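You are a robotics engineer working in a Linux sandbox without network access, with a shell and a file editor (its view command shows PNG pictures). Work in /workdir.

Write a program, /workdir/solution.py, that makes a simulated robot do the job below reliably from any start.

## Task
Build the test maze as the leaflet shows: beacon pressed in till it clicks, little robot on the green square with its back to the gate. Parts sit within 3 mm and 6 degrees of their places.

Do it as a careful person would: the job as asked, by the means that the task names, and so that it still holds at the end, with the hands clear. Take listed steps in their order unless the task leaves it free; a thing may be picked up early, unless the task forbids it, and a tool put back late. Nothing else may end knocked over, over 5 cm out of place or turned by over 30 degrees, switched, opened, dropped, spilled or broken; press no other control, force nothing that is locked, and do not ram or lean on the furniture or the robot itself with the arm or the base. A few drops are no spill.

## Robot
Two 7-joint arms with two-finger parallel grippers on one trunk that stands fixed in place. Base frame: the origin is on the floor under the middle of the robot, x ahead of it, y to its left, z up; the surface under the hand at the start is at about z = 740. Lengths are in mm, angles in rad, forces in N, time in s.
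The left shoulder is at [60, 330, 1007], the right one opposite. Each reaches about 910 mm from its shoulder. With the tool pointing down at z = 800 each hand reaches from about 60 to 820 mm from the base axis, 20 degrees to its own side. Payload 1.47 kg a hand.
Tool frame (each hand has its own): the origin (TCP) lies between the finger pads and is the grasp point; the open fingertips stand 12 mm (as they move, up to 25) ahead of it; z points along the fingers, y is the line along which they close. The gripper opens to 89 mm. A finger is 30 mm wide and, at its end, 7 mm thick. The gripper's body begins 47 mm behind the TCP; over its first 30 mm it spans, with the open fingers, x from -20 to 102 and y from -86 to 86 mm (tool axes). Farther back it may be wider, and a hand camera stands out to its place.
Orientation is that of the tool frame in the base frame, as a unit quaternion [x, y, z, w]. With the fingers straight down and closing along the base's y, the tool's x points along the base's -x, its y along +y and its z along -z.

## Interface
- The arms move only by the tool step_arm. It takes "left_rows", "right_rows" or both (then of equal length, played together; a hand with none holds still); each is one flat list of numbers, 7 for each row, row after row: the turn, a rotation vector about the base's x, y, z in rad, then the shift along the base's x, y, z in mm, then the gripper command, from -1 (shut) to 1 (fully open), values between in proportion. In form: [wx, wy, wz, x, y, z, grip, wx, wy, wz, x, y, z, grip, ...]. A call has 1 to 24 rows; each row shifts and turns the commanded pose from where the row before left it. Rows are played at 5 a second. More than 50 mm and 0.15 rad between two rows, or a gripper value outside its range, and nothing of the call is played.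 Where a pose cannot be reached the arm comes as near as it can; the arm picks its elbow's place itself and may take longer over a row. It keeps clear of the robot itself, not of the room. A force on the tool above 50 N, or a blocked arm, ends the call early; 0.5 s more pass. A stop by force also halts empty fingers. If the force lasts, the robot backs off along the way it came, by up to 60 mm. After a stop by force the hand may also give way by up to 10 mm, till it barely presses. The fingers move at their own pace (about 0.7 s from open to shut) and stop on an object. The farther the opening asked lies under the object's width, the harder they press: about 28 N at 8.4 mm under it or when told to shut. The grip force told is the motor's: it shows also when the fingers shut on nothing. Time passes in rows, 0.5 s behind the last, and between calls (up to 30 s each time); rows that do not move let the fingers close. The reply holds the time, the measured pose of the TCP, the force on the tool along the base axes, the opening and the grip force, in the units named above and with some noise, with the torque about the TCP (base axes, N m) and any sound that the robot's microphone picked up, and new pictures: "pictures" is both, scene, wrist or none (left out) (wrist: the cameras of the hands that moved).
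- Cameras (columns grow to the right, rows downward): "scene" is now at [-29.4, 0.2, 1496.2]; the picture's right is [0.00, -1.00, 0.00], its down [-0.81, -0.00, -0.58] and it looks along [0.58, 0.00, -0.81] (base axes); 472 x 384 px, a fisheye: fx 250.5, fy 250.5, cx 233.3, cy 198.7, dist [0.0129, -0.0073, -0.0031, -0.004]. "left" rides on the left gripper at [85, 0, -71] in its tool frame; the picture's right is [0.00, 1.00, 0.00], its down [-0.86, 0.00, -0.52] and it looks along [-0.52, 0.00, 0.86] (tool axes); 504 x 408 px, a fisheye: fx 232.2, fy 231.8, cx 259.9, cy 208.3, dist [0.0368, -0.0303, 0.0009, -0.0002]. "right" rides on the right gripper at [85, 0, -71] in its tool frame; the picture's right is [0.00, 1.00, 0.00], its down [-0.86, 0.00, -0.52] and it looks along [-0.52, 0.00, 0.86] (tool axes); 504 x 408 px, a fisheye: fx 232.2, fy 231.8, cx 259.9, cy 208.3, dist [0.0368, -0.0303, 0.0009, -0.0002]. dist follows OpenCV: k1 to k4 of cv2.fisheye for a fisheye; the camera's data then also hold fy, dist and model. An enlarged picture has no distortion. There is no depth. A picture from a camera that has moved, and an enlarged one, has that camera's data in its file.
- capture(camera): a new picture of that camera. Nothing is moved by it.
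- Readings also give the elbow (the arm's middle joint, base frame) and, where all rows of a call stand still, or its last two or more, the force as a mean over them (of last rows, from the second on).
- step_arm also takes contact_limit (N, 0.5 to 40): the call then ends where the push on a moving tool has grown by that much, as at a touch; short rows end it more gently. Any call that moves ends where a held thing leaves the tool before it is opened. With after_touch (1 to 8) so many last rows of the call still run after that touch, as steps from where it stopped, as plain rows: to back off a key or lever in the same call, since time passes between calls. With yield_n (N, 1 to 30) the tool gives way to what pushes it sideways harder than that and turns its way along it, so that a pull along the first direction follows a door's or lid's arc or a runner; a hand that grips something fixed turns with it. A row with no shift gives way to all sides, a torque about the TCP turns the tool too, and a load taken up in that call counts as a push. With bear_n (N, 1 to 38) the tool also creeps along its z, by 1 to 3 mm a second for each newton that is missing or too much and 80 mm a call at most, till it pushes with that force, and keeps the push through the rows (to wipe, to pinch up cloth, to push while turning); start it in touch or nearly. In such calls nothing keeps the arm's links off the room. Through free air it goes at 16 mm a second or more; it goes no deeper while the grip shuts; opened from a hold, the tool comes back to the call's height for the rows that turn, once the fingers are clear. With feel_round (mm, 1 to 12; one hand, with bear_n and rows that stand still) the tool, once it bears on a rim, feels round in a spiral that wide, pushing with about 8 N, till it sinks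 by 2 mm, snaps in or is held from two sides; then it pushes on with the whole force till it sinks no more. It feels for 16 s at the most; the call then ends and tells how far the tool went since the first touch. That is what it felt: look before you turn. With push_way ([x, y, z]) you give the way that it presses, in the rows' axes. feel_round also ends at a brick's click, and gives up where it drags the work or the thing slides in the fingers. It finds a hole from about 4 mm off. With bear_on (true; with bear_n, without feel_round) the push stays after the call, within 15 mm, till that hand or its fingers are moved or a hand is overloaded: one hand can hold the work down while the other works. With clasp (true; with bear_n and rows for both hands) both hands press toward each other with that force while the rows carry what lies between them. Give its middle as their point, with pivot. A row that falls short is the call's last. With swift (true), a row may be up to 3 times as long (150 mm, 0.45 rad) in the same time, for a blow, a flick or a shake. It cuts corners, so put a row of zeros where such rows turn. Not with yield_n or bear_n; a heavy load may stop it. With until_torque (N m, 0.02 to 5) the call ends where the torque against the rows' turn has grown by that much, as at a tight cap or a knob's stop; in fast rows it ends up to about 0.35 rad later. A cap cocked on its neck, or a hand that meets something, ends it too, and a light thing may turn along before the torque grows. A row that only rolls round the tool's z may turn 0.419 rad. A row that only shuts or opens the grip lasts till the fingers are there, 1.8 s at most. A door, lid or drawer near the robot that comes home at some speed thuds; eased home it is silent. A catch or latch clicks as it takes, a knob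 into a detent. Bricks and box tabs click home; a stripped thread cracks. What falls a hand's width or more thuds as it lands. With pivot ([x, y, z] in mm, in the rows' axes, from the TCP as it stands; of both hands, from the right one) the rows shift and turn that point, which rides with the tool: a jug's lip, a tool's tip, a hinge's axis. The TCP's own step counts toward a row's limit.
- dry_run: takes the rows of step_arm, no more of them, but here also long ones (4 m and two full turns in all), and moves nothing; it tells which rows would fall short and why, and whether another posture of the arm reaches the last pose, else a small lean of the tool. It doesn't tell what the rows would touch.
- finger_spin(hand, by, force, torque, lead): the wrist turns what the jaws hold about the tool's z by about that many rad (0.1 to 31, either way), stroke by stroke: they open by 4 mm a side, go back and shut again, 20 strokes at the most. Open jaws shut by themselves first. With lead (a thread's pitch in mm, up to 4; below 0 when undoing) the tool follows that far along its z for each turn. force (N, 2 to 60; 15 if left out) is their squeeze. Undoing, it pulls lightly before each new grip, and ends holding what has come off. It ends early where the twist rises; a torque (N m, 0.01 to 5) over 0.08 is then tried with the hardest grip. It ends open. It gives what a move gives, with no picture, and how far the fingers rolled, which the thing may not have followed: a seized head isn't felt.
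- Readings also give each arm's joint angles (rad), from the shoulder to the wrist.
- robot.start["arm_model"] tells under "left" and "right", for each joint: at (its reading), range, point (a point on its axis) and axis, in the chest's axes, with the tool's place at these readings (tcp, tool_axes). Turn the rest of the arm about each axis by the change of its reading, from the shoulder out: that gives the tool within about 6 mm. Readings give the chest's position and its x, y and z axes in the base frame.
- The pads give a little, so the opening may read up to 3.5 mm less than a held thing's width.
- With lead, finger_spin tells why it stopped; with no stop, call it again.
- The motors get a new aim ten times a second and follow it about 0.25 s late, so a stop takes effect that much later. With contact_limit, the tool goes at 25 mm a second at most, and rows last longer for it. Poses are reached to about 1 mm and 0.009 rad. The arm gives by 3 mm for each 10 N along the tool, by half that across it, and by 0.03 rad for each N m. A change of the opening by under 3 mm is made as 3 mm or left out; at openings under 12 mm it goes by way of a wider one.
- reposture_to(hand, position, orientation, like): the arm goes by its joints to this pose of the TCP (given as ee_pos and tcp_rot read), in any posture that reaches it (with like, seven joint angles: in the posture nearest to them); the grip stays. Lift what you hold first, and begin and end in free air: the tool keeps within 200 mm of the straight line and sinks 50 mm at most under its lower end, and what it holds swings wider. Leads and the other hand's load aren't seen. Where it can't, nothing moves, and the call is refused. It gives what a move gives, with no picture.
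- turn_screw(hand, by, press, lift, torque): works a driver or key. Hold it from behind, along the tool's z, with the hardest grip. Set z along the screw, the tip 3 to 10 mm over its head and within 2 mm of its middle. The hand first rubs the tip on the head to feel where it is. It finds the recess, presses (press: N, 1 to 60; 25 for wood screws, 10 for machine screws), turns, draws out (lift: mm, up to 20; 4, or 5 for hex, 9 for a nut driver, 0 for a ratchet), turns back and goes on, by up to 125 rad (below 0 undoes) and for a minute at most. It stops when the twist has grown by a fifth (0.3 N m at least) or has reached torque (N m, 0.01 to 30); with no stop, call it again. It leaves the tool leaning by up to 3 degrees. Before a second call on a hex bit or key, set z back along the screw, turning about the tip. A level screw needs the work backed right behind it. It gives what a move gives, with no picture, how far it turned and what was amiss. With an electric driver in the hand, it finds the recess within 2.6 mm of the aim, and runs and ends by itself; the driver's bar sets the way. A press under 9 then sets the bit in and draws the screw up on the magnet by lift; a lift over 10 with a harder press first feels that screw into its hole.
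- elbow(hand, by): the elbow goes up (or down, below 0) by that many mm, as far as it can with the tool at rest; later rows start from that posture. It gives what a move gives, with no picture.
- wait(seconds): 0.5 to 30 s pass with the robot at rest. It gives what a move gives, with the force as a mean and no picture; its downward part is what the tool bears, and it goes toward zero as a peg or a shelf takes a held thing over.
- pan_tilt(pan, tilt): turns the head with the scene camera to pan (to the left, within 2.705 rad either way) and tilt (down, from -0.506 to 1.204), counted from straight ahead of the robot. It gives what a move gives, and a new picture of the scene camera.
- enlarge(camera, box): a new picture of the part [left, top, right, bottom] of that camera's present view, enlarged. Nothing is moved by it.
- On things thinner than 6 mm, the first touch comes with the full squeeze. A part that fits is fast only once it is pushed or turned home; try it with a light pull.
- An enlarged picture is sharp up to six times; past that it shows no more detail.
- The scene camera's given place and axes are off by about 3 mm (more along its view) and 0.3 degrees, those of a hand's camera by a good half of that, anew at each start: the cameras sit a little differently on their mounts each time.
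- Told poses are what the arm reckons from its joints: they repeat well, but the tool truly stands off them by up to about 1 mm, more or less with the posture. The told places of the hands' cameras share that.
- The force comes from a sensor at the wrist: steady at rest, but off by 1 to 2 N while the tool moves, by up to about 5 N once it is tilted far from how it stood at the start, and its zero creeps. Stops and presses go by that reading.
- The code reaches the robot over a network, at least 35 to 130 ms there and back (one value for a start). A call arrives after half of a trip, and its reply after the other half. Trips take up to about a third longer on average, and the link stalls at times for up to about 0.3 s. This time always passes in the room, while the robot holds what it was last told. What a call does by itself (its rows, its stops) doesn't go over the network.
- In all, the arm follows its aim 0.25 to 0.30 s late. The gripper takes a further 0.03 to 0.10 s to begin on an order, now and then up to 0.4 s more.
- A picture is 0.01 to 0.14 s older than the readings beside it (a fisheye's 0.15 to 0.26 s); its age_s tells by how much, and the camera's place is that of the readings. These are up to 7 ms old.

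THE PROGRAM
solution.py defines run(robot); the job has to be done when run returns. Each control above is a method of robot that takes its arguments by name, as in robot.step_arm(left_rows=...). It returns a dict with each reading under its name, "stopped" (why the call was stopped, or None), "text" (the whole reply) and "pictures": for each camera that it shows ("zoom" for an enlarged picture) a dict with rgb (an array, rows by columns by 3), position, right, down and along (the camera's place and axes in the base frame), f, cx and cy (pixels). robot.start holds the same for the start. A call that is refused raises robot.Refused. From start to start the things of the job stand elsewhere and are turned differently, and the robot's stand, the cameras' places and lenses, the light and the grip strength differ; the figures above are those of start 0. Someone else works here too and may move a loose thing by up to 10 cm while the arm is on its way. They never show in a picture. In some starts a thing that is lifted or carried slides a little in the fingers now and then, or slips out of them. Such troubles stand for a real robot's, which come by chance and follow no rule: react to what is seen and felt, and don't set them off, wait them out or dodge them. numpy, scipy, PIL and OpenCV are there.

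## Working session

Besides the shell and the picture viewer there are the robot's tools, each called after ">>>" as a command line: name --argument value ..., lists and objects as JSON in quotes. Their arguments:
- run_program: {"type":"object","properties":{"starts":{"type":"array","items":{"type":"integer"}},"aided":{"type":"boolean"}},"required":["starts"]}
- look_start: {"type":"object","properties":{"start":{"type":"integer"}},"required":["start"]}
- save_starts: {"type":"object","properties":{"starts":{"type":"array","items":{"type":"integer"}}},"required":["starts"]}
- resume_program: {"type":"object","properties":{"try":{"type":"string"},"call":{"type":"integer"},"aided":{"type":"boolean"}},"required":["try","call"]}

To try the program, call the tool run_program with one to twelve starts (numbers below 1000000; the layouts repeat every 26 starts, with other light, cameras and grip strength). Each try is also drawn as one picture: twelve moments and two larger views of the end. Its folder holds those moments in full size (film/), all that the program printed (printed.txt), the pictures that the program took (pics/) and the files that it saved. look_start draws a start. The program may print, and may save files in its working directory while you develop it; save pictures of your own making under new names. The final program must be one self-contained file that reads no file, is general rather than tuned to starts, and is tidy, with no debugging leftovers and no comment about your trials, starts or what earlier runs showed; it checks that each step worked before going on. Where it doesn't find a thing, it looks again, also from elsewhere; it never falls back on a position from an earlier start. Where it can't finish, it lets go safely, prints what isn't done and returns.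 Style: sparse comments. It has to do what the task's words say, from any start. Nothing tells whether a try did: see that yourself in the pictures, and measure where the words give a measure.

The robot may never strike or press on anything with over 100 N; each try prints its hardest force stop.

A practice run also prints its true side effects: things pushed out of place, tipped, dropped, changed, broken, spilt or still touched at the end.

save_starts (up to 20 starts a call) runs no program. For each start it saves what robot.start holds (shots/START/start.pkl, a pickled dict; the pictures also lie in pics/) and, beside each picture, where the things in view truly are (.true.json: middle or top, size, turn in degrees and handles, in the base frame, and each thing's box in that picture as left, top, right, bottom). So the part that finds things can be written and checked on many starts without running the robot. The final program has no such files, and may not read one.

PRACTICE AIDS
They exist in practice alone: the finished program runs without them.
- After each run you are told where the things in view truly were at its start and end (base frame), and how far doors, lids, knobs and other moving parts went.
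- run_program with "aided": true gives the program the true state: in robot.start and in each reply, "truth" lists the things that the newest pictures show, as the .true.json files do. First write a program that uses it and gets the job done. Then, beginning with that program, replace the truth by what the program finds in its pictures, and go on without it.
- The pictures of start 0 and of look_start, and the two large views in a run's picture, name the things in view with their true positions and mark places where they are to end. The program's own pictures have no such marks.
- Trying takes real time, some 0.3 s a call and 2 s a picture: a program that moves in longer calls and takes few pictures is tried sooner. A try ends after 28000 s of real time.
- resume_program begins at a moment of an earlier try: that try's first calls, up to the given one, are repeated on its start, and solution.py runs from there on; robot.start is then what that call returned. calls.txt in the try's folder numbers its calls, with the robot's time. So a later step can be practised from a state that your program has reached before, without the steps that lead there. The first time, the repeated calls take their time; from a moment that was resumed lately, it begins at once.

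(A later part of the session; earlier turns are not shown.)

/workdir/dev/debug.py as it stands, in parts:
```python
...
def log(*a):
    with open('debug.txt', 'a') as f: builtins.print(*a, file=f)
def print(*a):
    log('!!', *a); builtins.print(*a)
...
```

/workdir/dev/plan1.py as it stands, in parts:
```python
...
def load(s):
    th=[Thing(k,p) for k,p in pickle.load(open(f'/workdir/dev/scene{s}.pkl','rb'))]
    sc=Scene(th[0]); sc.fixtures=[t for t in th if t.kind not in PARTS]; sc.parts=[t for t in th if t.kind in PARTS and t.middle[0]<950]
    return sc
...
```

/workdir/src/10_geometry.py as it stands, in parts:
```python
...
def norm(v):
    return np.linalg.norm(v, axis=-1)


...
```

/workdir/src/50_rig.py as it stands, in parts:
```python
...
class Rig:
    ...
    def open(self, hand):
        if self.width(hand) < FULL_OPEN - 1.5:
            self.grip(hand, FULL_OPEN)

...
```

```bash
cd /workdir && cat > dev/calls.py <<'E'
import pickle,glob,numpy as np,sys
np.set_printoptions(precision=2,suppress=True,linewidth=250)
d=glob.glob('/workdir/runs/'+sys.argv[1]+'*')[0]
L=pickle.load(open(d+'/log.pkl','rb'))
last={}
for j in range(int(sys.argv[2])-8,min(len(L),int(sys.argv[3])+1)):
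    n,kw,r=L[j]
    if not isinstance(r,dict):
        print(j,n,r[:150]); continue
    if n in('enlarge','dry_run','pan_tilt'): continue
    h=kw.get('hand') or ('left' if 'left_rows' in kw else 'right')
    rows=np.array(kw.get(h+'_rows',[0]*7)).reshape(-1,7)
    p=np.array(r[h+'_ee_pos']); q=last.get(h,p)
    last={k:np.array(r[k+'_ee_pos']) for k in ('left','right')}
    if j>=int(sys.argv[2]):
        print(j,h[0],n[:6],{k:v for k,v in kw.items() if 'rows' not in k and n=='step_arm'},len(rows),'cmd',rows[:,3:6].sum(0),'rot',np.degrees(rows[:,:3].sum(0)).round(0),'err',p-q-rows[:,3:6].sum(0),'at',p,'F',np.array(r[h+'_wrist_force']),'w',r[h+'_width'],(r.get('stopped') or '')[:40],r.get('heard') or '', np.array(r[h+'_joint angles']) if len(sys.argv)>4 else '')
E
python3 dev/calls.py 024_start52 383 440 j; python3 -c "
import pickle
L=pickle.load(open('runs/024_start52/log.pkl','rb'))
print(L[432][2]['text']); print(L[0][2]['arm_model']['right'])"
```

```text
383 r step_a {} 3 cmd [0. 0. 0.] rot [0. 0. 0.] err [ 0.  -0.1  0.2] at [ 375.9 -326.4  814.6] F [ 0.5 -0.1  0.5] w 25.5   [-0.44  0.33  0.74  2.26  2.58 -0.78 -0.81]
384 r step_a {} 2 cmd [-0.2  -0.45  0.  ] rot [ 0. -0.  0.] err [0.2  0.45 0.  ] at [ 375.9 -326.4  814.6] F [ 0.7 -0.2  0.4] w 25.5   [-0.44  0.33  0.74  2.26  2.58 -0.78 -0.81]
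385 r step_a {'contact_limit': 5} 12 cmd [  0.    -0.   -40.04] rot [ 0. -0. -0.] err [-0.2   0.3   0.54] at [ 375.7 -326.1  775.1] F [ 0.7 -0.5  0.4] w 25.5   [-0.35  0.42  0.67  2.29  2.46 -0.7  -0.68]
386 r step_a {} 3 cmd [0. 0. 0.] rot [0. 0. 0.] err [-0.1 -0.1  0. ] at [ 375.6 -326.2  775.1] F [ 0.8 -0.3  0.7] w 9.9   [-0.35  0.42  0.67  2.29  2.46 -0.7  -0.68]
387 r step_a {} 18 cmd [ 0.24 -0.01 97.89] rot [0. 0. 0.] err [0.26 0.31 0.51] at [ 376.1 -325.9  873.5] F [ 0.8 -0.4  0.3] w 9.9   [-0.56  0.2   0.82  2.19  2.74 -0.91 -1.  ]
389 r step_a {} 24 cmd [366.44 160.    15.01] rot [-28. -55. 101.] err [-0.44 -0.6   0.09] at [ 742.1 -166.5  888.6] F [ 1.  -0.5  0.1] w 9.9   [-0.57  0.81  0.9   1.92  0.1  -0.15 -0.52]
390 r step_a {} 16 cmd [-84.64  39.39 -13.83] rot [-50.   5.  66.] err [-0.36  0.51  0.03] at [ 657.1 -126.6  874.8] F [ 0.7 -0.7  0.1] w 9.9   [-0.3   0.75  0.79  1.49 -0.4   1.05 -1.05]
393 r step_a {} 2 cmd [0.13 0.79 0.  ] rot [ 0. -0.  0.] err [ 0.17  0.31 -0.1 ] at [ 657.4 -125.5  874.7] F [ 0.7 -0.6  0. ] w 9.9   [-0.3   0.75  0.79  1.49 -0.4   1.05 -1.05]
394 r step_a {'contact_limit': 8.0} 10 cmd [  0.03   0.   -42.17] rot [ 0. -0.  0.] err [-0.13 -0.4   0.27] at [ 657.3 -125.9  832.8] F [ 0.4 -0.6  0.1] w 9.9   [-0.29  0.81  0.76  1.52 -0.43  0.96 -1.04]
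395 r step_a {} 2 cmd [-0.53  0.1   1.85] rot [-0.  0.  0.] err [0.23 0.   0.15] at [ 657.  -125.8  834.8] F [ 0.5 -0.8  0.3] w 9.9   [-0.29  0.8   0.76  1.52 -0.43  0.96 -1.04]
398 r step_a {} 2 cmd [ 0.54 -0.17 -1.7 ] rot [ 0. -0. -0.] err [-0.74  0.17 -0.8 ] at [ 656.8 -125.8  832.3] F [ 0.2 -0.6  0.3] w 9.9   [-0.28  0.81  0.76  1.52 -0.43  0.96 -1.04]
399 r step_a {'contact_limit': 9} 19 cmd [ -0.01   0.15 -10.  ] rot [-0. -0. -0.] err [0.71 1.05 3.4 ] at [ 657.5 -124.6  825.7] F [-0.9 -1.   4.8] w 9.9   [-0.29  0.82  0.75  1.53 -0.43  0.94 -1.05]
400 r step_a {} 3 cmd [-0.33  1.32  4.6 ] rot [ 1. -0.  0.] err [-0.37 -1.12 -2.8 ] at [ 656.8 -124.4  827.5] F [ 0.1 -0.8  0.1] w 9.9   [-0.29  0.81  0.75  1.53 -0.43  0.94 -1.05]
402 r step_a {} 3 cmd [0.   0.   3.53] rot [0. 0. 0.] err [ 0.2   0.   -0.03] at [ 657.  -124.4  831. ] F [ 0.2 -0.8  0.3] w 9.9   [-0.29  0.81  0.76  1.53 -0.42  0.95 -1.05]
405 r step_a {} 2 cmd [ 0.52 -1.46  1.99] rot [-0.  0. -0.] err [-0.02  0.16  0.11] at [ 657.5 -125.7  833.1] F [ 0.3 -0.6 -0.1] w 9.9   [-0.28  0.8   0.75  1.52 -0.43  0.96 -1.05]
406 r step_a {'contact_limit': 9} 20 cmd [ -0.01   1.66 -10.01] rot [-0. -0. -0.] err [0.11 0.14 0.21] at [ 657.6 -123.9  823.3] F [ 0.4 -0.7  0.1] w 9.9   [-0.28  0.82  0.74  1.53 -0.43  0.94 -1.05]
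407 r step_a {} 2 cmd [-0.41  0.49  2.08] rot [ 0. -0.  0.] err [ 0.01 -0.39 -0.18] at [ 657.2 -123.8  825.2] F [ 0.5 -0.6 -0.1] w 9.9   [-0.28  0.81  0.74  1.53 -0.43  0.94 -1.05]
409 r step_a {} 3 cmd [0.   0.   5.99] rot [0. 0. 0.] err [-0.3  -0.2   0.21] at [ 656.9 -124.   831.4] F [ 0.4 -0.7 -0.2] w 9.9   [-0.28  0.81  0.75  1.53 -0.42  0.95 -1.05]
412 r step_a {} 2 cmd [ 0.13 -2.31  1.72] rot [-0. -0. -0.] err [-0.13  0.41 -0.02] at [ 656.9 -125.9  833.1] F [ 0.6 -0.4  0.3] w 9.9   [-0.29  0.8   0.75  1.53 -0.42  0.95 -1.05]
415 r step_a {} 2 cmd [ 0.17  0.03 -0.13] rot [-0. -0.  0.] err [-0.07 -0.03  0.13] at [ 657.  -125.9  833.1] F [ 0.6 -0.1  0. ] w 9.9   [-0.29  0.8   0.75  1.53 -0.42  0.95 -1.05]
416 r step_a {'contact_limit': 9} 19 cmd [-0.03 -1.35 -9.99] rot [-0. -0. -0.] err [-0.17  1.05  0.09] at [ 656.8 -126.2  823.2] F [0.5 1.6 0.8] w 9.9   [-0.28  0.81  0.74  1.54 -0.42  0.93 -1.06]
417 r step_a {} 2 cmd [-1.07  1.32  2.32] rot [0. 0. 0.] err [ 0.37 -0.82 -0.42] at [ 656.1 -125.7  825.1] F [ 0.4 -0.9  0.2] w 9.9   [-0.28  0.81  0.74  1.54 -0.42  0.94 -1.05]
419 r step_a {} 3 cmd [0.   0.   5.76] rot [0. 0. 0.] err [-0.2   0.7   0.34] at [ 655.9 -125.   831.2] F [ 0.4 -0.7  0.1] w 9.9   [-0.28  0.8   0.75  1.54 -0.42  0.95 -1.05]
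422 r step_a {} 2 cmd [1.09 0.35 1.82] rot [-0. -0. -0.] err [ 0.01 -0.85  0.48] at [ 657.  -125.5  833.5] F [ 0.3 -0.7 -0.1] w 9.9   [-0.28  0.8   0.75  1.53 -0.41  0.95 -1.06]
423 r step_a {'contact_limit': 9} 19 cmd [ -0.02   0.16 -10.  ] rot [-0.  0. -0.] err [ 0.02 -0.16 -0.7 ] at [ 657.  -125.5  822.8] F [ 0.2 -0.7 -0.2] w 9.9   [-0.27  0.81  0.73  1.54 -0.42  0.93 -1.05]
424 r step_a {} 2 cmd [-0.87  0.19  2.02] rot [ 0. -0.  0.] err [ 0.07 -0.19  0.38] at [ 656.2 -125.5  825.2] F [ 0.6 -0.7  0.1] w 9.9   [-0.28  0.81  0.74  1.54 -0.42  0.93 -1.05]
426 r step_a {} 3 cmd [0.   0.   5.56] rot [0. 0. 0.] err [-0.2   0.3  -0.26] at [ 656.  -125.2  830.5] F [ 0.4 -0.5  0. ] w 9.9   [-0.28  0.8   0.74  1.54 -0.41  0.94 -1.05]
427 r step_a {} 5 cmd [-0.07 -0.   40.37] rot [0. 0. 0.] err [-0.33 -0.1   0.03] at [ 655.6 -125.3  870.9] F [ 0.3 -0.6  0. ] w 9.9   [-0.29  0.74  0.77  1.51 -0.38  1.02 -1.06]
429 r step_a {} 22 cmd [-306.76  125.53    1.97] rot [  0.   0. 107.] err [0.36 0.17 0.63] at [349.2   0.4 873.5] F [ 0.3 -0.4  0.2] w 9.9   [-0.46  0.58  1.4   2.11 -0.51  1.14 -2.22]
432 r step_a {'contact_limit': 5} 19 cmd [ -0.07   0.04 -88.15] rot [ 0.  0. -0.] err [ 0.07 -0.14 -0.35] at [349.2   0.3 785. ] F [ 0.1 -0.4  0.4] w 9.9   [-0.29  0.7   1.16  2.17 -0.67  0.96 -2.15]
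433 r step_a {} 2 cmd [-0.91  0.23  2.46] rot [-0. -0.  0.] err [-0.19 -0.53 -0.26] at [348.1   0.  787.2] F [ 0.4 -0.4  0.4] w 9.9   [-0.29  0.69  1.16  2.17 -0.67  0.96 -2.15]
434 r step_a {} 8 cmd [-0.02  0.06 83.54] rot [0. 0. 0.] err [-0.08  0.24 -0.14] at [348.    0.3 870.6] F [ 0.4 -0.8  0.4] w 9.9   [-0.46  0.59  1.41  2.12 -0.52  1.14 -2.21]
436 r step_a {} 16 cmd [ 25.8  249.48   2.19] rot [  0.  -0. -73.] err [-0.2  -0.18  0.61] at [373.6 249.6 873.4] F [ 0.2 -0.8  0.5] w 9.9   [ 0.49  0.84  0.8   1.36 -0.46  1.07 -0.88]
439 r step_a {'contact_limit': 5} 19 cmd [  0.17  -0.06 -88.12] rot [ 0. -0. -0.] err [ 0.23  0.26 -0.58] at [374.  249.8 784.7] F [ 0.6 -0.9  0.3] w 9.9   [ 0.52  0.96  0.73  1.41 -0.53  0.91 -0.87]
440 r step_a {} 2 cmd [-1.15  0.02  2.1 ] rot [-0.  0.  0.] err [-0.65  0.18  0.3 ] at [372.2 250.  787.1] F [ 0.2 -0.9  0.3] w 9.9   [ 0.52  0.95  0.73  1.42 -0.52  0.91 -0.87]
clock: 690.3
left_ee_pos: [230.5, 480.0, 1120.5]
left_tcp_rot: [0.708, -0.706, 0.0, 0.001]
left_wrist_force: [0.0, -0.6, -0.5]
left_ft_torque: [0.09, 0.01, 0.03]
left_width: 88.9
left_grasp_force: 0.1
left_joint angles: [-0.017, -0.913, -0.349, 2.243, -0.279, 1.775, -1.862]
left_elbow: [-142.0, 343.9, 1225.0]
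right_ee_pos: [349.2, 0.3, 785.0]
right_tcp_rot: [-0.149, 0.985, -0.014, -0.09]
right_wrist_force: [0.1, -0.4, 0.4]
right_ft_torque: [0.04, 0.02, 0.0]
right_width: 9.9
right_grasp_force: 26.0
right_joint angles: [-0.286, 0.696, 1.155, 2.166, -0.674, 0.96, -2.145]
right_elbow: [269.0, -340.8, 1217.9]
right joints allow a turn about the tool's z of: [5.76, -1.047]
chest position: [0.1, -0.0, 1007.1]
chest axes: [[1.0, 0.0, 0.0], [0.0, 1.0, 0.0], [0.0, 0.0, 1.0]]
head pan, tilt: [0.0, 0.801]
{'at': [1.40255, -0.54035, -0.78994, 2.01167, -0.37507, 1.53205, -2.43683], 'range': [[-3.05433, 3.05433], [-2.02458, 2.05949], [-3.05433, 3.05433], [-0.05236, 3.15905], [-3.05433, 3.05433], [-1.65806, 3.10669], [-3.05433, 3.05433]], 'point': [[60.0, -330.0, 0.0], [60.0, -330.0, 0.0], [34.8, -478.6, 251.3], [76.8, -453.6, 270.3], [358.1, -251.8, 329.2], [358.1, -251.8, 329.2], [416.1, -202.6, 232.2]], 'axis': [[0.0, 0.0, 1.0], [-0.9859, 0.1675, 0.0], [-0.0862, -0.5072, 0.8575], [-0.5919, 0.7184, 0.3654], [0.7616, 0.647, -0.0384], [-0.6475, 0.7621, -0.0006], [0.0007, -0.0003, -1.0]], 'slides': [False, False, False, False, False, False, False], 'tcp': [416.2, -202.7, 82.4], 'tool_axes': [[-1.0, 0.0005, -0.0007], [0.0006, 1.0, -0.0003], [0.0007, -0.0003, -1.0]]}
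```

```bash
cd /workdir && cat src/40_arm.py
```

```text
# ---------------------------------------------------------------- the arm and the hand

UPPER, FORE, WRIST = np.array([52.5, 0, 293]), np.array([-77.5, 0, 342.5]), np.array([-76, 0, 246.8])
FULL_OPEN = 89.0


def spin(axis, angles):
    c, s = np.cos(angles), np.sin(angles)
    R = np.zeros(np.shape(angles) + (3, 3))
    i, j = (axis + 1) % 3, (axis + 2) % 3
    R[..., axis, axis], R[..., i, i], R[..., j, j], R[..., j, i], R[..., i, j] = 1, c, c, s, -s
    return R


def wrapped(angles):
    return (angles + np.pi) % (2 * np.pi) - np.pi


class Arm:
    """Kinematics of one arm. The left arm's roll joints count the other way round."""

    def __init__(self, hand, start):
        model = start['arm_model'][hand]
        self.side = 1 if hand == 'left' else -1
        self.signs = np.array([-self.side, 1] * 3 + [-self.side])
        self.shoulder = np.array(model['point'][0]) + start['chest position']
        self.low, self.high = np.array(model['range']).T

    def chain(self, joints):
        """The tool's pose, and each joint's axis and a point on it."""
        q = joints * self.signs
        R, p = np.eye(3), np.broadcast_to(self.shoulder, q.shape[:-1] + (3,))
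        axes, points = [], []
        for i, link in enumerate((None, None, UPPER, FORE, None, WRIST, None)):
            axis = 1 if i % 2 else 2
            R = R @ spin(axis, q[..., i])
            axes.append(R[..., axis] * self.signs[i])
            points.append(p)
            if link is not None:
                p = p + R @ link
        return frame(p, R @ spin(2, np.pi)), np.stack(axes, -2), np.stack(points, -2)

    def tool(self, joints):
        return self.chain(joints)[0]

    def margin(self, joints):
        """How far a posture is from the joints' limits, from stretched and from folded."""
        limits = np.minimum(joints - self.low, self.high - joints).min(-1)
        return np.minimum(limits, np.minimum(joints[..., 3] - 0.42, 2.95 - joints[..., 3]))

    def postures(self, tools):
        """The best posture for each tool pose and its cost, which is infinite out of reach."""
        q7 = np.linspace(-2.85, 2.85, 77)
        R6 = tools[:, None, :3, :3] @ spin(2, -np.pi - q7)
        reach = tools[:, None, :3, 3] - R6 @ WRIST - self.shoulder
        length, pivot = norm(reach), R6[..., 1]
        cosine = (length ** 2 - UPPER @ UPPER - FORE @ FORE) / (2 * norm(UPPER) * norm(FORE))
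        q4 = np.arccos(np.clip(cosine, -1, 1)) + np.arctan2(UPPER[0], UPPER[2]) - np.arctan2(FORE[0], FORE[2])
        local = spin(1, -q4) @ UPPER + FORE
        flat = reach - (reach * pivot).sum(-1, keepdims=True) * pivot
        share = local[..., 2] / norm(flat)
        possible = (abs(cosine) < 1) & (abs(share) < 1)
        rest = np.sqrt(np.maximum(1 - share ** 2, 0))
        options, costs = [], []
        for swing in (-1, 1):
            forearm = unit(flat) * share[..., None] + swing * rest[..., None] * np.cross(pivot, unit(flat))
            across = unit((reach - local[..., 2:] * forearm) * np.sign(local[..., :1]))
            R4 = np.stack([across, np.cross(forearm, across), forearm], -1)
            R3, wrist = R4 @ spin(1, -q4), np.swapaxes(R4, -1, -2) @ R6
            q5 = np.arctan2(-wrist[..., 0, 1], wrist[..., 1, 1])
            q6 = np.arctan2(-wrist[..., 2, 0], wrist[..., 2, 2])
            elbow = R3 @ UPPER
            for flip in (-1, 1):
                q = np.stack([np.arctan2(flip * R3[..., 1, 2], flip * R3[..., 0, 2]),
                              flip * np.arccos(np.clip(R3[..., 2, 2], -1, 1)),
                              np.arctan2(flip * R3[..., 2, 1], -flip * R3[..., 2, 0]),
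                              q4, q5, q6, np.broadcast_to(q7, q4.shape)], -1) * self.signs
                margin = self.margin(q)
                cost = (0.12 * q[..., 0] ** 2 + 0.25 * q[..., 2] ** 2 + 0.12 * q[..., 4] ** 2 + 0.03 * q[..., 6] ** 2
                        + 3 * ramp(margin, 0.55, 0.15) ** 2 + 0.8 * ramp(q6, 0.35, -0.3)
                        + 2 * ramp(elbow[..., 2], 150, -100))
                options.append(q)
                costs.append(np.where(possible & (margin > 0.15) & (elbow[..., 2] > -50), cost, np.inf))
        options, costs = np.concatenate(options, 1), np.concatenate(costs, 1)
        best, rows = costs.argmin(1), np.arange(len(tools))
        return options[rows, best], costs[rows, best]

    def follow(self, joints, tools, steps=8):
        """Where the joints go when the tool moves straight to other poses; and whether it gets there."""
        start = self.tool(joints)
        shift, spin_by = difference(tools, start)
        fine = np.ones(len(joints), bool)
        for share in np.r_[np.arange(1, steps + 1) / steps, 1, 1]:
            aim = frame(start[:, :3, 3] + share * shift, rotation(share * spin_by) @ start[:, :3, :3])
            tool, axes, points = self.chain(joints)
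            J = np.concatenate([np.cross(axes, tool[:, None, :3, 3] - points) / 300, axes], -1)
            offset, twist = difference(aim, tool)
            error = np.concatenate([offset / 300, twist], -1)[..., None]
            change = (J @ np.linalg.solve(np.swapaxes(J, 1, 2) @ J + 1e-4 * np.eye(6), error))[..., 0]
            joints = joints + np.clip(change, -0.3, 0.3)
            fine &= self.margin(joints) > 0.1
        return joints, fine & (norm(difference(tools, self.tool(joints))[0]) < 0.5)

    def spheres(self, joints):
        """Centres and radii of spheres that cover the arm from the elbow to the flange."""
        tool, _, points = self.chain(joints)
        elbow, wrist = points[..., 3, :], points[..., 4, :]
        flange = [tool[..., :3, 3] - back * tool[..., :3, 2] for back in (185, 225, 260)]
        centres = [elbow + share * (wrist - elbow) for share in (0, 0.25, 0.5, 0.75, 1)] + flange
        centres.append((wrist + flange[-1]) / 2)
        return np.stack(centres, -2), np.array([75, 90, 80, 75, 70, 48, 50, 52, 60])


def fingertip(width):
    """How far the fingertips stand ahead of the grasp point."""
    return np.sqrt(55 ** 2 - (width / 2 - 9) ** 2) - 30.04


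PAD_LENGTH, PAD_HALF = 38.0, 15.5
HAND_BODY = [(span(23), span(52), (-85, -46)), (span(32), span(52), (-125, -85)), (span(38), span(48), (-170, -125)),
             ((-58, -33), span(18), (-126, -84)), ((72, 103), span(23), (-102, -60)), ((30, 80), span(16), (-130, -84))]


def hand_boxes(width, gap=0.0):
    """Boxes that cover the hand while each finger goes from a width out by a gap; the first two are the pads."""
    near, far = width / 2, min(width / 2 + gap, FULL_OPEN / 2)
    front, back = fingertip(2 * near), fingertip(2 * far)
    finger = [(span(PAD_HALF), (near, far + 7), (back - PAD_LENGTH, front)),
              (span(9), (near + 7, far + 13.5), (back - 42, front - 7.5)),
              (span(15.5), (near + 2, far + 20), (back - 58, front - 38)),
              (span(7.5), (near + 12, far + 33), (back - 75, front - 50)),
              (span(7.5), (near + 25, max(far + 42, 62)), (back - 100, front - 64))]
    return boxes_of(*[(x, np.multiply(ys, s), z) for x, ys, z in finger for s in (-1, 1)], *HAND_BODY)


class Hand:
    """The parts of the hand that hide things from its camera."""
    kind = 'hand'

    def __init__(self, pose, width):
        self.pose, self.shape = pose, self
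        self.boxes, self.halves = (part[:11] for part in hand_boxes(width))
        self.middle = pose[:3, 3]

    @property
    def solids(self):
        extents = self.boxes[:, :3, 3, None] + self.halves[..., None] * (-1, 1)
        return [block(*extent, PLAIN) for extent in extents]
```

```bash
cd /workdir && cat > /tmp/a.py <<'E'
import pickle,glob,numpy as np
from scipy.spatial.transform import Rotation as Ro
np.set_printoptions(precision=2,suppress=True,linewidth=200)
seqs=[]
for f in sorted(glob.glob('/workdir/runs/024*/log.pkl')):
    L=pickle.load(open(f,'rb'))
    aim={}; cur={}
    for j,(n,kw,r) in enumerate(L):
        if not isinstance(r,dict) or n not in('step_arm','reposture_to'): continue
        h=kw.get('hand') or ('left' if 'left_rows' in kw else 'right')
        p=np.array(r[h+'_ee_pos']); R=Ro.from_quat(r[h+'_tcp_rot'])
        if n=='reposture_to':
            aim[h]=(np.array(kw['position']),Ro.from_quat(kw['orientation'])); cur[h]=[]; seqs.append((f[14:25],j,cur[h])); kind='R'
        else:
            if h not in aim: continue
            rows=np.array(kw[h+'_rows']).reshape(-1,7); a,A=aim[h]
            for row in rows: a=a+row[3:6]; A=Ro.from_rotvec(row[:3])*A
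            aim[h]=(a,A); kind='c' if 'contact_limit' in kw else 'b' if 'bear_n' in kw else 'g' if not rows[:,:6].any() else 'p'
            if r.get('stopped') or kind=='b': aim[h]=(p,R); kind='S'
        cur[h].append((kind,p-aim[h][0],np.degrees((R*aim[h][1].inv()).as_rotvec()),j))
for name,j,s in seqs:
    if len(s)>8 and name.endswith(('52','53')): print(name,j,' '.join('%s%.1f'%(k,e[2]) for k,e,_,_ in s))
import collections
st=collections.defaultdict(list)
for name,j,s in seqs:
    for i,(k,e,w,_) in enumerate(s):
        if k in 'Sb': break
        if np.linalg.norm(e)<4: st[min(i,14)].append(np.r_[e,w])
for i in sorted(st): print(i,len(st[i]),np.mean(st[i],0),np.std(st[i],0))
E
python3 /tmp/a.py | cut -c1-260
```

```text
024_start52 44 R-0.0 g-0.2 p-0.0 c-0.3 g0.0 p0.0 c-0.7 g-0.6 p-0.1 p0.5 p0.4 c-0.0 p0.3 S0.0 g-0.1 p-1.0 g-0.9
024_start52 70 R0.3 g0.2 p-0.0 c-0.4 g-0.2 p-0.2 c-0.2 g-0.3 p-1.0 p-1.4 p-1.4 c-1.2 p-1.5 S0.0 g0.0 p0.6 g0.4
024_start52 96 R0.3 g0.3 p0.3 c-0.0 g0.1 p0.1 c-0.2 g-0.3 p0.1 p0.6 c1.1 p1.3 p1.0 S0.0 S0.0 g0.0 p-0.0 g-0.1
024_start52 124 R0.1 g-0.3 p0.1 c0.2 g0.4 c-0.5 g-0.4 p0.1 p-0.4 p-0.3 c-1.0 p-0.7 S0.0 S0.0 g0.0 p0.1 g-0.1
024_start52 154 R0.5 g0.6 c-0.6 g-0.2 p-0.2 c-0.8 g-0.6 p0.1 p-1.4 p-1.4 c-1.4 p-1.0 p-1.0 S0.0 g-0.2 p0.6 g0.4
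024_start52 181 R-1.0 g-0.1 p-0.2 c0.0 g0.2 c-0.1 g0.0 p0.5 p-0.8 p-0.7 c-0.5 p-0.4 S0.0 g0.0 p-0.4 g-0.7
024_start52 214 R-0.0 g-0.1 p-0.0 c-0.1 g-0.3 p-0.3 c0.3 g0.3 p0.2 p0.2 p-0.3 c0.1 p-0.2 S0.0 S0.0 g-1.1 p-1.3 g-1.4
024_start52 243 R-0.6 g-0.2 g-0.2 p-0.2 c0.1 c10.9 p1.1 S0.0 p-26.4 p-30.4
024_start52 261 R-0.4 g0.1 g-0.1 c-0.4 c10.7 p1.0 S0.0 p-26.3 p-30.3
024_start52 280 R-0.1 g0.3 p0.3 c-0.0 g0.3 p0.3 c0.1 g0.2 p-0.4 p-1.2 p-1.0 c-0.9 p-1.0 p-0.3 c-0.7 S0.0 g0.1 p0.4 g0.2
024_start52 312 R-0.6 g-0.5 p-0.5 c-0.2 g0.1 p0.1 c-0.5 g-0.3 p-0.6 p-0.3 p-0.5 c-0.3 p0.0 c0.4 S0.0 g0.0 p0.4 g-0.0
024_start52 343 R-0.2 g-0.0 p0.2 c-0.1 g-0.0 p-0.1 c0.3 g0.2 p1.2 p0.7 p-0.0 p0.4 c0.9 p1.0 p1.1 c0.5 p0.8 c0.6 S0.0 g0.0 p0.2 g-0.2
024_start52 378 R0.1 g-0.1 c0.3 g0.5 p0.5 c1.0 g1.0 p1.6 p1.7 p1.7 p1.6 c1.9 p2.0 p1.2 c4.6 p1.8 p1.8 p1.9 c2.1 p1.9 p2.1 p2.1 p2.2 c2.3 p1.9 p2.2 p2.7 c2.0 p2.4 p2.1 p2.2 p2.8 c2.5 p2.2 p2.1 p2.7 c2.1 p2.4 p3.3 p2.5 p2.4 p2.3 c3.1 p2.4 p2.8 p3.1 p3.1 c2.8 p3.
024_start52 468 R0.2 g0.1 p0.1 c0.1 S0.0 S0.0 g0.0 p0.5 g0.3
024_start53 44 R-0.5 g0.1 p0.3 c-0.4 g-0.2 p-0.2 c-0.2 g-0.2 p-1.2 p-1.5 p-1.5 c-1.2 p-0.8 S0.0 S0.0 g0.0 p0.2 g0.1
024_start53 72 R-0.0 g0.2 p0.1 c-0.2 g-0.1 p0.1 c-0.9 g-0.8 p-0.9 p-1.0 c-1.2 p-1.0 S0.0 g0.0 p0.2 g0.1
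024_start53 97 R-0.0 g0.2 p0.2 c-0.6 g-0.4 p-0.4 c-0.1 g-0.1 p0.2 p-0.2 p-0.1 c-0.7 p-0.7 S0.0 g0.0 p0.3 g0.5
024_start53 123 R0.1 g-0.0 p-0.3 c0.2 g0.4 p0.4 c-0.0 g-0.1 p-0.2 p0.2 g0.7 p0.7 c0.6 p0.7 p0.5 S0.0 g0.0 p0.3 g0.2
024_start53 151 R-0.6 g-0.2 p0.3 c-0.2 g-0.0 p-0.0 c-0.9 g0.1 p-0.3 p0.4 p0.3 c-0.0 p-0.0 S0.0 g0.2 p0.2 g-0.0
024_start53 177 R-0.2 g-0.0 p0.1 c0.2 g0.5 p0.4 c0.3 g0.4 p1.1 p0.6 p1.0 c1.1 p1.2 S0.0 g0.0 p-0.3 g-0.5
024_start53 203 R0.1 g-0.0 p0.2 c0.1 g0.2 p0.3 c0.2 g0.5 p0.9 p0.7 p0.8 c0.9 p1.1 p2.1 S0.0 S0.0 g0.1 p-0.7 g-0.7
024_start53 233 R0.4 g0.3 p-0.1 c-0.4 g-0.4 p-0.4 c-0.5 g-0.5 p0.0 p-0.0 p0.1 p-0.5 p-0.7 c0.1 p0.1 S0.0 g0.1 p-0.3 g-0.5
024_start53 262 R-0.6 g-0.5 g-0.5 p-0.5 c-0.1 c11.0 p1.0 S0.0 p-26.1 p-29.8
024_start53 280 R0.0 g-0.1 g0.0 c0.1 c10.8 p1.4 S0.0 p-26.9 p-27.3
024_start53 298 R-0.1 g-0.0 p-0.1 c-0.2 g0.0 p0.0 c-0.6 g-0.6 p-1.1
024_start53 309 R-0.0 g-0.0 p-0.0 c-0.0 p0.1 c0.6 S0.0 g0.0 p0.3 g0.1
024_start53 329 R-0.5 g-0.0 p-0.2 c-0.2 g-0.1 p-0.2 c-0.4 g-0.3 p-0.2 p0.1 p-0.2 c-1.3 p-1.0 p-0.9 c-1.4 p-0.1 S0.0 g0.1 p-0.6 g-0.7
024_start53 360 R-0.5 g-0.4 p-0.4 c-0.1 g0.0 p0.0 c0.1 g0.3 p1.3 p1.1 p2.1 c1.2 p1.0 p1.5 c1.6 p1.7 p1.8 p1.7 c1.8 p1.9 p1.8 p1.6 c5.4 p2.0 p1.5 p1.3 c1.7 p2.5 p1.9 p1.8 p1.8 c1.8 p1.7 p1.7 S0.0 S0.0 g0.0 p0.6 g0.4
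024_start53 432 R-0.3 g-0.3 c-0.1 g0.1 p0.1 c0.7 g0.8 p1.8 p1.1 p1.1 c1.4 p0.9 p1.1 c0.9 c7.4 p1.5 g1.5 p2.6 g2.5
024_start53 464 R0.9 g0.3 p-0.3 c0.4 g0.5 p0.5 c-0.0 g-0.0 p-0.4 p-0.9 p-0.9 c-0.2 p-0.3 c0.1 S0.0 g0.0 p0.0 g-0.1
024_start53 495 R-0.7 g0.1 p0.3 c0.0 g0.3 p0.5 c0.3 g0.3 p-0.1 p-0.4 p-0.6 c-0.9 p-0.4 c-0.4 S0.0 S0.0 p-0.7 p-1.2 c-0.5 p-0.8 p-0.5 p-1.5 c2.4 p0.2 p-1.2 p-1.7 c-0.8 p-1.3 S0.0 g-0.3 p-0.2 g-0.2
024_start53 557 R-0.0 g0.2 p0.3 c-0.1 g0.1 c0.5 g0.5 p0.4 p1.0 p1.0 c0.7 p0.8 c1.1 S0.0 g0.3 p-0.4 g-0.4
024_start53 586 R-0.0 g0.4 p0.3 c-0.1 g0.0 p0.0 c-0.6 g-0.3 p-0.1 p-0.8 p-0.7 c-0.8 p-0.4 S0.0 g0.0 p0.4 g0.6
024_start53 613 R-0.2 g-0.2 p0.1 c-0.2 g-0.2 p-0.2 c-0.0 g0.1 p-1.0 p-0.6 g-0.5 p-0.5 c-1.7 p-1.1 p-1.2 S0.0 S0.0 g-0.1 p-0.1 g-0.1
024_start53 642 R-0.0 g-0.2 p-0.1 c-0.1 g0.1 p0.1 c0.3 g0.3 p1.1 p0.9 g1.1 p1.1 c0.7 p0.6 c0.8 S0.0 g-0.1 p-0.5 g-0.6
0 381 [-0.02  0.   -0.01 -0.   -0.02  0.01] [0.49 0.56 0.38 0.15 0.16 0.13]
1 195 [-0.02  0.06 -0.    0.01 -0.01  0.01] [0.27 0.27 0.27 0.13 0.12 0.14]
2 114 [ 0.01  0.03  0.    0.01  0.01 -0.  ] [0.32 0.3  0.24 0.14 0.12 0.15]
3 114 [-0.07 -0.   -0.12  0.01  0.02  0.  ] [0.26 0.3  0.38 0.12 0.12 0.15]
4 110 [-0.03  0.    0.05  0.01  0.    0.  ] [0.26 0.27 0.32 0.12 0.12 0.14]
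5 103 [-0.02  0.04  0.    0.01  0.    0.  ] [0.33 0.35 0.43 0.11 0.13 0.15]
6 106 [ 0.    0.05 -0.08  0.    0.01  0.02] [0.36 0.31 0.59 0.12 0.13 0.14]
7 98 [ 0.    0.06 -0.05  0.01  0.02  0.01] [0.36 0.32 0.54 0.12 0.13 0.14]
8 95 [-0.05  0.06 -0.01  0.    0.01  0.01] [0.44 0.38 0.7  0.12 0.12 0.15]
9 90 [ 0.06  0.09 -0.18  0.01 -0.03  0.  ] [0.57 0.6  0.81 0.13 0.13 0.17]
10 89 [ 0.09  0.13 -0.19  0.01 -0.02 -0.  ] [0.6  0.59 0.87 0.14 0.14 0.16]
11 86 [-0.01  0.14 -0.27  0.02 -0.01 -0.02] [0.6  0.59 0.89 0.15 0.15 0.14]
12 74 [ 0.04  0.08 -0.18  0.02 -0.02 -0.03] [0.62 0.6  0.91 0.14 0.14 0.14]
13 47 [ 0.05  0.15  0.02 -0.01  0.01 -0.02] [0.72 0.71 0.98 0.14 0.12 0.13]
14 118 [-0.26  0.09  1.43 -0.02  0.01  0.03] [0.86 0.53 1.22 0.14 0.1  0.11]
```

```bash
cd /workdir && for r in "1 4" "1 3" "1 2"; do set -- $r; sed "s/for row in rows: a=a+row\[3:6\]; A=Ro.from_rotvec(row\[:3\])\*A/for row in rows: a=a+row[3:6].round($1); A=Ro.from_rotvec(row[:3].round($2))*A/" /tmp/a.py > /tmp/b.py; python3 /tmp/b.py | tail -4| cut -c1-260; done
```

```text
11 86 [-0.01  0.05 -0.11  0.02 -0.   -0.02] [0.27 0.28 0.26 0.15 0.15 0.15]
12 74 [ 0.05 -0.01 -0.04  0.02 -0.02 -0.03] [0.28 0.31 0.29 0.14 0.14 0.14]
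13 47 [ 0.08  0.    0.02 -0.01  0.01 -0.02] [0.32 0.33 0.34 0.15 0.12 0.14]
14 121 [ 0.03  0.05  0.1  -0.01  0.    0.02] [0.3  0.4  0.51 0.15 0.1  0.11]
11 86 [-0.01  0.05 -0.11  0.01 -0.01 -0.05] [0.27 0.28 0.26 0.25 0.24 0.3 ]
12 74 [ 0.05 -0.01 -0.04 -0.   -0.02 -0.06] [0.28 0.31 0.29 0.22 0.22 0.31]
13 47 [ 0.08  0.    0.02 -0.07  0.03 -0.07] [0.32 0.33 0.34 0.24 0.21 0.32]
14 121 [ 0.03  0.05  0.1   0.03 -0.05  0.06] [0.3  0.4  0.51 0.33 0.19 0.33]
11 86 [-0.01  0.05 -0.11  0.03 -0.2   0.16] [0.27 0.28 0.26 1.07 1.28 2.96]
12 74 [ 0.05 -0.01 -0.04  0.01 -0.26  0.28] [0.28 0.31 0.29 1.16 1.43 3.14]
13 47 [ 0.08  0.    0.02  0.05 -0.27  0.49] [0.32 0.33 0.34 1.43 1.73 3.65]
14 121 [ 0.03  0.05  0.1  -0.35 -0.29  1.33] [0.3  0.4  0.51 1.57 1.67 3.42]
```

```bash
cd /workdir && for s in 54 55; do echo == $s; grep -v '^   \[k\|  board\|  descend\|  load\|  seen\| aim \|  release\|  fits\| placed' runs/024_start$s/debug.txt | cut -c1-170; done
```

```text
== 54
survey [616.2    1.23 754.3 ] ['board', 'leaflet', 'wall holder', 'post holder'] [('robot at [338, 116, 765]', 0, 0.67), ('beacon at [762, 352, 751]', 90, 0.75), ('gate a
MOVE post at [655, 451, 763] 0 [('left', 16, 0, 0.2)] 25.5
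  grip 16.0 [ 0.   0.1 -0.1]
  carried None 0.5899198068594742 [-0.1   0.01  0.11 -0.   -0.06  0.01  0.04]
!! The post slipped out.
      >> stopped in row 3 (left hand): the held thing left the tool; the commanded pose is now the measured one
!! The hand could not rise.
MOVE post at [501, 427, 762] 0 [('left', 16, 0, 0.2)] 72.1
  grip 16.0 [ 0.1 -0.2  0.3]
      >> stopped in row 12 (left hand): the held thing left the tool; the commanded pose is now the measured one
!! The post slipped out.
MOVE post at [573, 88, 777] 0 [('left', 16, 0, 0.3)] 99.4
  grip 16.0 [0.1 0.  0.1]
  carried None 1.794327095708062 [-0.02 -0.    0.03  0.01 -0.02 -0.01  0.01]
 seat 9 [ 0.08 -0.08  0.17] [ 0.1 -0.3  0.5] True
MOVE post at [547, 422, 762] 0 [('left', 16, 0, 0.2)] 144.6
  grip 16.0 [ 0.  -0.1  0.1]
  carried None 2.2316429471338717 [-0.04  0.    0.05  0.   -0.02 -0.    0.02]
 seat 9 [ 0.03 -0.8   0.14] [0.2 0.  0.2] True
MOVE post at [589, 395, 762] 0 [('left', 16, 0, 0.2)] 184.5
  grip 16.0 [ 0.1 -0.2  0. ]
  carried None 0.8551641984313463 [ 0.06 -0.01 -0.09  0.01  0.06 -0.01 -0.04]
 seat 9 [ 0.29 -0.24 -0.37] [-0.1  0.   0.8] True
MOVE post at [536, 262, 778] 0 [('left', 16, 0, 0.2)] 224.8
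  grip 16.0 [ 0.  -0.1  0.4]
      >> stopped in row 11 (left hand): the held thing left the tool; the commanded pose is now the measured one
!! The post slipped out.
MOVE post at [536, 262, 778] 0 [('left', 16, 0, 0.2)] 254.3
  grip 16.0 [ 0.1 -0.2  0.3]
      >> stopped in row 8 (left hand): the held thing left the tool; the commanded pose is now the measured one
!! The post slipped out.
MOVE post at [608, 215, 762] 0 [('left', 16, 0, 0.3)] 284.7
  grip 16.0 [ 0.2 -0.3  0.3]
  carried None 0.6914693600774005 [ 0.11 -0.   -0.17  0.    0.14 -0.01 -0.07]
 seat 9 [ 0.19 -0.35 -0.09] [ 0.  -0.2  0.3] True
MOVE post at [396, 38, 762] 0 [('right', 16, 0, 0.4)] 322.7
  grip 16.0 [ 0.  -0.3  0. ]
  carried None 1.167352806986235 [ 0.18  0.   -0.22  0.01  0.16 -0.01 -0.1 ]
 seat 9 [0.28 0.35 1.2 ] [-0.3 -1.2  0.7] True
MOVE post at [515, 222, 747] 90 [('left', 16, 0, 3.0), ('right', 16, 0, 0.5)] 373.0
  grip 16.0 [ 0.5 -0.2  0. ]
  carried None 1.19048343268092 [ 0.62 -0.14 -0.67 -0.03  0.24  0.16 -0.25]
MOVE post at [375, 250, 762] 0 [('right', 16, 0, 0.5)] 416.8
  grip 16.0 [ 0.1 -0.3  0.2]
  carried None 0.6630774073737146 [ 0.37  0.03 -0.43 -0.    0.29 -0.   -0.19]
 seat 9 [0.38 0.11 0.31] [ 0.1 -0.4  0.9] True
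MOVE beacon at [762, 352, 751] 90 [('left', 24, 0, 0.8), ('left', 24, 0, 4.2)] 462.2
  grip 23.6 [0.2 0.2 0.1]
  carried None 0.8834937106705085 [ 0.04  0.   -0.04  0.    0.02 -0.   -0.01]
MOVE beacon at [576, 456, 751] 90 [('left', 24, 0, 4.2)] 511.2
!! A pose is out of reach.
MOVE beacon at [576, 456, 751] 90 [('left', 24, 0, 4.2)] 515.5
!! A pose is out of reach.
MOVE beacon at [576, 456, 751] 90 [('left', 24, 0, 4.2)] 519.7
!! A pose is out of reach.
MOVE beacon at [576, 456, 751] 90 [('left', 24, 0, 4.4)] 523.8
!! A pose is out of reach.
survey [616.03   1.3  753.88] ['board', 'leaflet', 'wall holder', 'post holder'] [('beacon at [577, 457, 750]', 90, 0.75), ('robot at [338, 117, 765]', 0, 0.6), ('gate at
MOVE beacon at [577, 457, 750] 90 [('left', 24, 0, 4.2)] 565.8
!! A pose is out of reach.
MOVE beacon at [577, 457, 750] 90 [('left', 24, 0, 4.2)] 569.9
!! A pose is out of reach.
!! Not in place: 1 x beacon, 3 x wall, 3 x wall, 1 x robot, 1 x gate.
!! The beacon was not heard to click.
!! real 554 cpu 88 calls 414 clock 576
== 55
survey [667.08  50.38 754.22] ['board', 'leaflet', 'wall holder', 'post holder'] [('beacon at [501, 109, 751]', 90, 0.7), ('gate at [414, -53, 758]', 0, 0.78), ('robot at
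MOVE post at [546, 498, 762] 0 [('left', 16, 0, 0.2)] 27.0
  grip 16.0 [-0.1  0.1 -0.1]
  carried None 0.972326789490616 [-0.05  0.01  0.06 -0.   -0.04  0.01  0.03]
 seat 9 [ 0.18  0.31 -0.12] [-0.5 -1.3  0.8] True
MOVE post at [693, 445, 762] 0 [('left', 16, 0, 0.2)] 87.5
  grip 16.0 [0.  0.1 0. ]
  carried None 1.1201201236034821 [ 0.05 -0.   -0.08 -0.    0.07 -0.   -0.04]
      >> stopped in row 6 (left hand): the held thing left the tool; the commanded pose is now the measured one
!! The post slipped out.
MOVE post at [710, 132, 777] 0 [('left', 16, 0, 0.6)] 127.4
  grip 16.0 [ 0.  -0.4  0.1]
  carried None 0.9348785969599364 [ 0.01 -0.   -0.02  0.01  0.02 -0.01 -0.01]
 seat 9 [ 0.44 -0.12  2.  ] [-0.1  0.4  1. ] True
MOVE post at [739, 439, 762] 0 [('left', 16, 0, 0.3)] 171.6
  grip 16.0 [-0.1 -0.1  0.2]
  carried None 0.8117241820466263 [-0.02 -0.    0.03  0.   -0.03  0.    0.02]
 seat 9 [ 0.15 -0.19 -0.  ] [-0.4  0.1  0.8] True
MOVE post at [625, 265, 762] 0 [('left', 16, 0, 0.3)] 211.8
  grip 16.0 [0. 0. 0.]
  carried None 1.0144761783073102 [-0.1   0.01  0.15 -0.   -0.11  0.02  0.06]
 seat 9 [ 0.03  0.17 -0.01] [ 0.  -0.1  0.7] True
MOVE post at [586, 248, 762] 0 [('left', 16, 0, 0.4)] 253.9
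  grip 16.0 [-0.1  0.   0. ]
  carried None 0.823373401121511 [ 0.15  0.   -0.22  0.01  0.19 -0.01 -0.1 ]
 seat 9 [ 0.67 -0.07  1.11] [-0.2  0.   0.6] True
!! A post is not to be seen.
survey [667.43  50.59 754.2 ] ['board', 'leaflet', 'wall holder', 'post holder'] [('beacon at [501, 109, 751]', 90, 0.72), ('robot at [423, 150, 766]', 0, 0.59), ('gate a
MOVE post at [470, 329, 763] 0 [('left', 16, 0, 0.3)] 339.2
  grip 16.0 [ 0.1 -0.2  0.1]
  carried None 1.590704016167077 [ 0.11 -0.   -0.17  0.    0.14  0.01 -0.08]
 seat 9 [ 0.35 -0.52  0.07] [0.  0.  0.7] True
MOVE beacon at [501, 109, 751] 90 [('right', 24, 0, 6.6), ('right', 24, 0, 7.1)] 380.9
  grip 24.0 [-0.2  0.5  0.8]
      >> stopped in row 5 (right hand): the held thing left the tool; the commanded pose is now the measured one
!! The beacon slipped out.
MOVE beacon at [500, 108, 751] 90 [('right', 24, 0, 4.4), ('right', 24, 0, 4.8)] 422.6
  grip 23.6 [-0.1  0.3  0.9]
  carried None 0.827344809985476 [ 0.21  0.03 -0.23  0.01  0.14 -0.02 -0.1 ]
MOVE beacon at [626, -450, 750] 90 [('right', 24, 0, 5.0)] 473.4
  grip 23.6 [0.1 0.5 1.3]
  carried None 0.5275958643282954 [-0.15 -0.04  0.36 -0.04 -0.45  0.08  0.16]
 seat 9 [1.74 0.02 0.71] [ 0.6 -1.2  3.5] True
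!! The beacon cannot be pressed.
!! The beacon cannot be pressed.
MOVE wall at [585, -153, 757] 0 [('left', 10, 0, 2.1)] 538.9
  grip 10.0 [ 0.2 -0.2  0.4]
  carried None 1.2630540603329237 [-0.13  0.03  0.2  -0.01 -0.16  0.    0.08]
 dip 0 -1 [ 0.63  0.26 -2.08] 0.6658608230406498 [ 0.3  0.2 -0.2]
 dip 1.5 -1 [ 0.55  0.64 -3.2 ] 0.15510110517364475 [-0.4 -2.4 -0.5]
 seat 8 [ 0.21  0.38 -0.15] [-0.5 -1.2  0.3] True
MOVE wall at [819, -211, 764] 11 [('right', 10, 0, 1.5)] 600.1
  grip 10.0 [0.2 0.8 0.6]
      >> stopped in row 6 (right hand): the held thing left the tool; the commanded pose is now the measured one
!! The wall slipped out.
MOVE wall at [779, -164, 757] 0 [('right', 10, 0, 0.8)] 640.6
  grip 10.0 [0.1 0.8 0.6]
  carried None 0.7995272975785088 [ 0.08 -0.   -0.12  0.    0.1  -0.01 -0.05]
 dip 0 -1 [ 0.61 -0.18 -5.22] 0.036299205486296185 [0.3 0.5 0.5]
 seat 8 [ 1.41 -0.09  0.71] [0.  0.2 1.1] True
MOVE wall at [417, -231, 757] 0 [('left', 10, 0, 0.5)] 691.0
  grip 10.0 [0.1 0.1 0.2]
  carried None 1.3166603927990237 [-0.09  0.01  0.15  0.   -0.13 -0.    0.05]
 dip 0 1 [ 0.32  0.59 -4.8 ] 0.11809770225646721 [ 0.1  0.1 -0.1]
 seat 8 [ 0.67  0.06 -0.31] [-0.5  0.1  1. ] True
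MOVE wall at [637, -312, 761] 12 [('right', 10, 0, 0.4)] 747.5
  grip 10.0 [0.  1.  0.9]
  carried None 1.8637012488419376 [-0.07  0.01  0.1   0.01 -0.08 -0.    0.05]
 dip 0 1 [-1.29 -0.01 -5.65] 0.16217894678912478 [0.6 0.7 0.3]
 seat 8 [-0.7   0.56 -0.35] [0.  1.3 1. ] True
MOVE wall at [519, -379, 757] 0 [('right', 10, 0, 0.5)] 799.7
  grip 10.0 [0.6 0.9 0.3]
  carried None 1.2805670808334122 [-0.11  0.01  0.24  0.   -0.2   0.01  0.08]
 dip 0 -1 [-0.64  0.7  -4.09] 0.20883360309832133 [ 0.3  1.  -0.3]
 seat 8 [0.1  0.72 0.11] [0.1 0.7 0.6] True
MOVE wall at [894, -223, 757] 0 [('right', 74, 0, 2.4), ('right', 10, 0, 0.5)] 847.3
  grip 74.0 [0.2 0.9 1.5]
  by joints
MOVE wall at [475, -400, 757] 0 [('right', 10, 0, 0.5)] 890.5
  grip 10.0 [0.7 1.3 0.1]
  carried None 0.2915626141652024 [-0.2   0.03  0.36 -0.01 -0.31  0.04  0.14]
 dip 0 1 [-0.28  0.26 -4.92] 0.2614186058285242 [0.3 0.9 0.3]
 seat 8 [0.16 0.22 0.38] [0.3 0.6 0.7] True
MOVE robot at [422, 149, 765] 0 [('left', 30, 0, 0.3)] 942.8
  grip 30.0 [0.4 0.1 2.8]
  carried None 1.3567581698157922 [ 0.07 -0.   -0.08 -0.    0.03  0.01 -0.01]
 seat 3 [-0.81  0.15  0.22] [0.1 0.4 0.3] True
MOVE gate at [415, -53, 757] 0 [('left', 10, 0, 5.0)] 992.9
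  grip 10.0 [0.4 0.4 0. ]
  carried None 0.9576265553436716 [ 0.  0. -0. -0. -0.  0.  0.]
 dip 0 -1 [ 0.02  0.59 -5.76] 0.3690383890877235 [ 0.5 -1.  -0.4]
 seat 8 [ 0.27  0.6  -0.16] [-0.3  0.4  0.8] True
!! The beacon was not heard to click.
!! real 887 cpu 114 calls 684 clock 1053
```

```bash
cd /workdir && sed -n 286,312p src/70_job.py; grep -n "def pointing_down" -A8 src/10_geometry.py; grep -n "def apart" -A6 src/10_geometry.py; head -c 1500 runs/024_start55/debug.txt | grep survey; grep -n "def fit_held" -A40 src/30_vision.py
```

```text
        return None

    def take(self, part, move):
        """Looks at a part from close by and takes it. Says whether it was where the move has it."""
        rig, hand, planned = self.rig, move.hand, part.pose
        self.travel(hand, self.planner.hover(hand, move.tool_at(planned), FULL_OPEN))
        rig.grip(hand, FULL_OPEN)
        for radius in (120, part.shape.radius + 15):
            self.inspect(hand, part.middle, radius)
            part = self.find_again(move.kind, planned)
            if part is None:
                return False
            log('  seen', (part.pose - planned)[:3, 3], np.degrees(difference(part.pose, planned)[1]), '%.2f' % part.quality)
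            tool, others = move.tool_at(part.pose), self.scene.things(part)
            (gap,), (cost,) = self.planner.room(tool[None], move.width, others, WIDE_GAPS if move.swing else OPEN_GAPS)
            if not np.isfinite(cost + self.planner.table_cost(tool[None], move.width)[0]):
                return False
            if radius > 100:
                self.come_near(hand, tool)
        try:
            rig.grip(hand, move.width + 2 * gap)
            short = self.descend(hand, tool, 5, 4)
            if short > 3:
                raise Trouble(f'the fingers met something at the {part}')
            if short > 0.1:
                rig.shift(hand, way_up(tool))
            offset = (inverse(tool) @ rig.tool(hand))[:3, 3]
107:def pointing_down(position, yaw):
108-    return frame(position) @ turn(Z, yaw) @ turn(Y, 180)
109-
110-
111-def around(point, radius, height):
112-    """Points that bound an upright cylinder about a point."""
113-    angles = np.arange(8) * np.pi / 4
114-    return point + np.array([(radius * np.cos(a), radius * np.sin(a), z) for a in angles for z in span(height)])
115-
64:def apart(A, B):
65-    """About how far, in mm, two poses put a thing of a part's size apart."""
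66-    shift, twist = difference(A, B)
67-    return norm(shift) + 40 * norm(twist)
68-
69-
70-def distinct(poses, count, spacing):
   [k001 survey c42]
survey [667.08  50.38 754.22] ['board', 'leaflet', 'wall holder', 'post holder'] [('beacon at [501, 109, 751]', 90, 0.7), ('gate at [414, -53, 758]', 0, 0.78), ('robot at [423, 150, 766]', 0, 0.52), ('wall at [585, -153, 757]', 0, 0.83), ('wall at [818, -211, 763]', 11, 0.83), ('wall at [894, -223, 757]', 0, 0.79), ('wall at [520, -379, 758]', 0, 0.79), ('wall at [417, -231, 757]', 0, 0.66), ('wall at [638, -313, 762]', 11, 0.86), ('post at [586, 248, 762]', 0, 0.62), ('post at [470, 329, 763]', 0, 0.68), ('post at [546, 498, 762]', 0, 0.63), ('post at [624, 265, 762]', 0, 0.69), ('post at [739, 438, 762]', 0, 0.7), ('post at [693, 445, 762]', 0, 0.72)]
358:def fit_held(part, view, axes, others):
359-    """The pose of a held part, which may have slid between the pads, and the share of its edges that show."""
360-    shape, prior = part.shape, part.pose
361-    fits = [refine(shape, prior, [view], others, prior, (1, 1, 0.15, 0.3, 0.4, 0.3),
362-                   sight_axes(part.middle - view.eye, axes[:, 1]), reach=1.0)]
363-    matcher = Matcher([view], part.middle, shape.radius + 20, 0.7).choose(shape, 200, prior, others, tint=0)
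364-    slides = RNG.standard_normal((6000, 6)) * (4, 0, 4, 0, 0.14, 0) * RNG.uniform(0.3, 1.5, (6000, 1))
365-    for pose in distinct(matcher.best(nudged(prior, slides @ np.kron(np.eye(2), axes).T, part.middle))[:300], 5, 3):
366-        pose = matcher.climb(shape, pose, (1, 0, 1, 0, 2, 0), 3, 100, axes)
367-        pose, share = refine(shape, pose, [view], others, pose, (1.5, 0.5, 1.5, 0.5, 2, 0.5), axes, reach=1.0)
368-        pose = nearest_twin('beacon', pose, prior) if part.kind == 'beacon' else pose
369-        fits.append((pose, share - 0.08 - 0.004 * apart(pose, prior)))
370-    log('  fits', [(round(float(apart(p, prior)), 1), round(float(s), 2)) for p, s in fits])
371-    return max(fits, key=lambda fit: fit[1])
372-
373-
```

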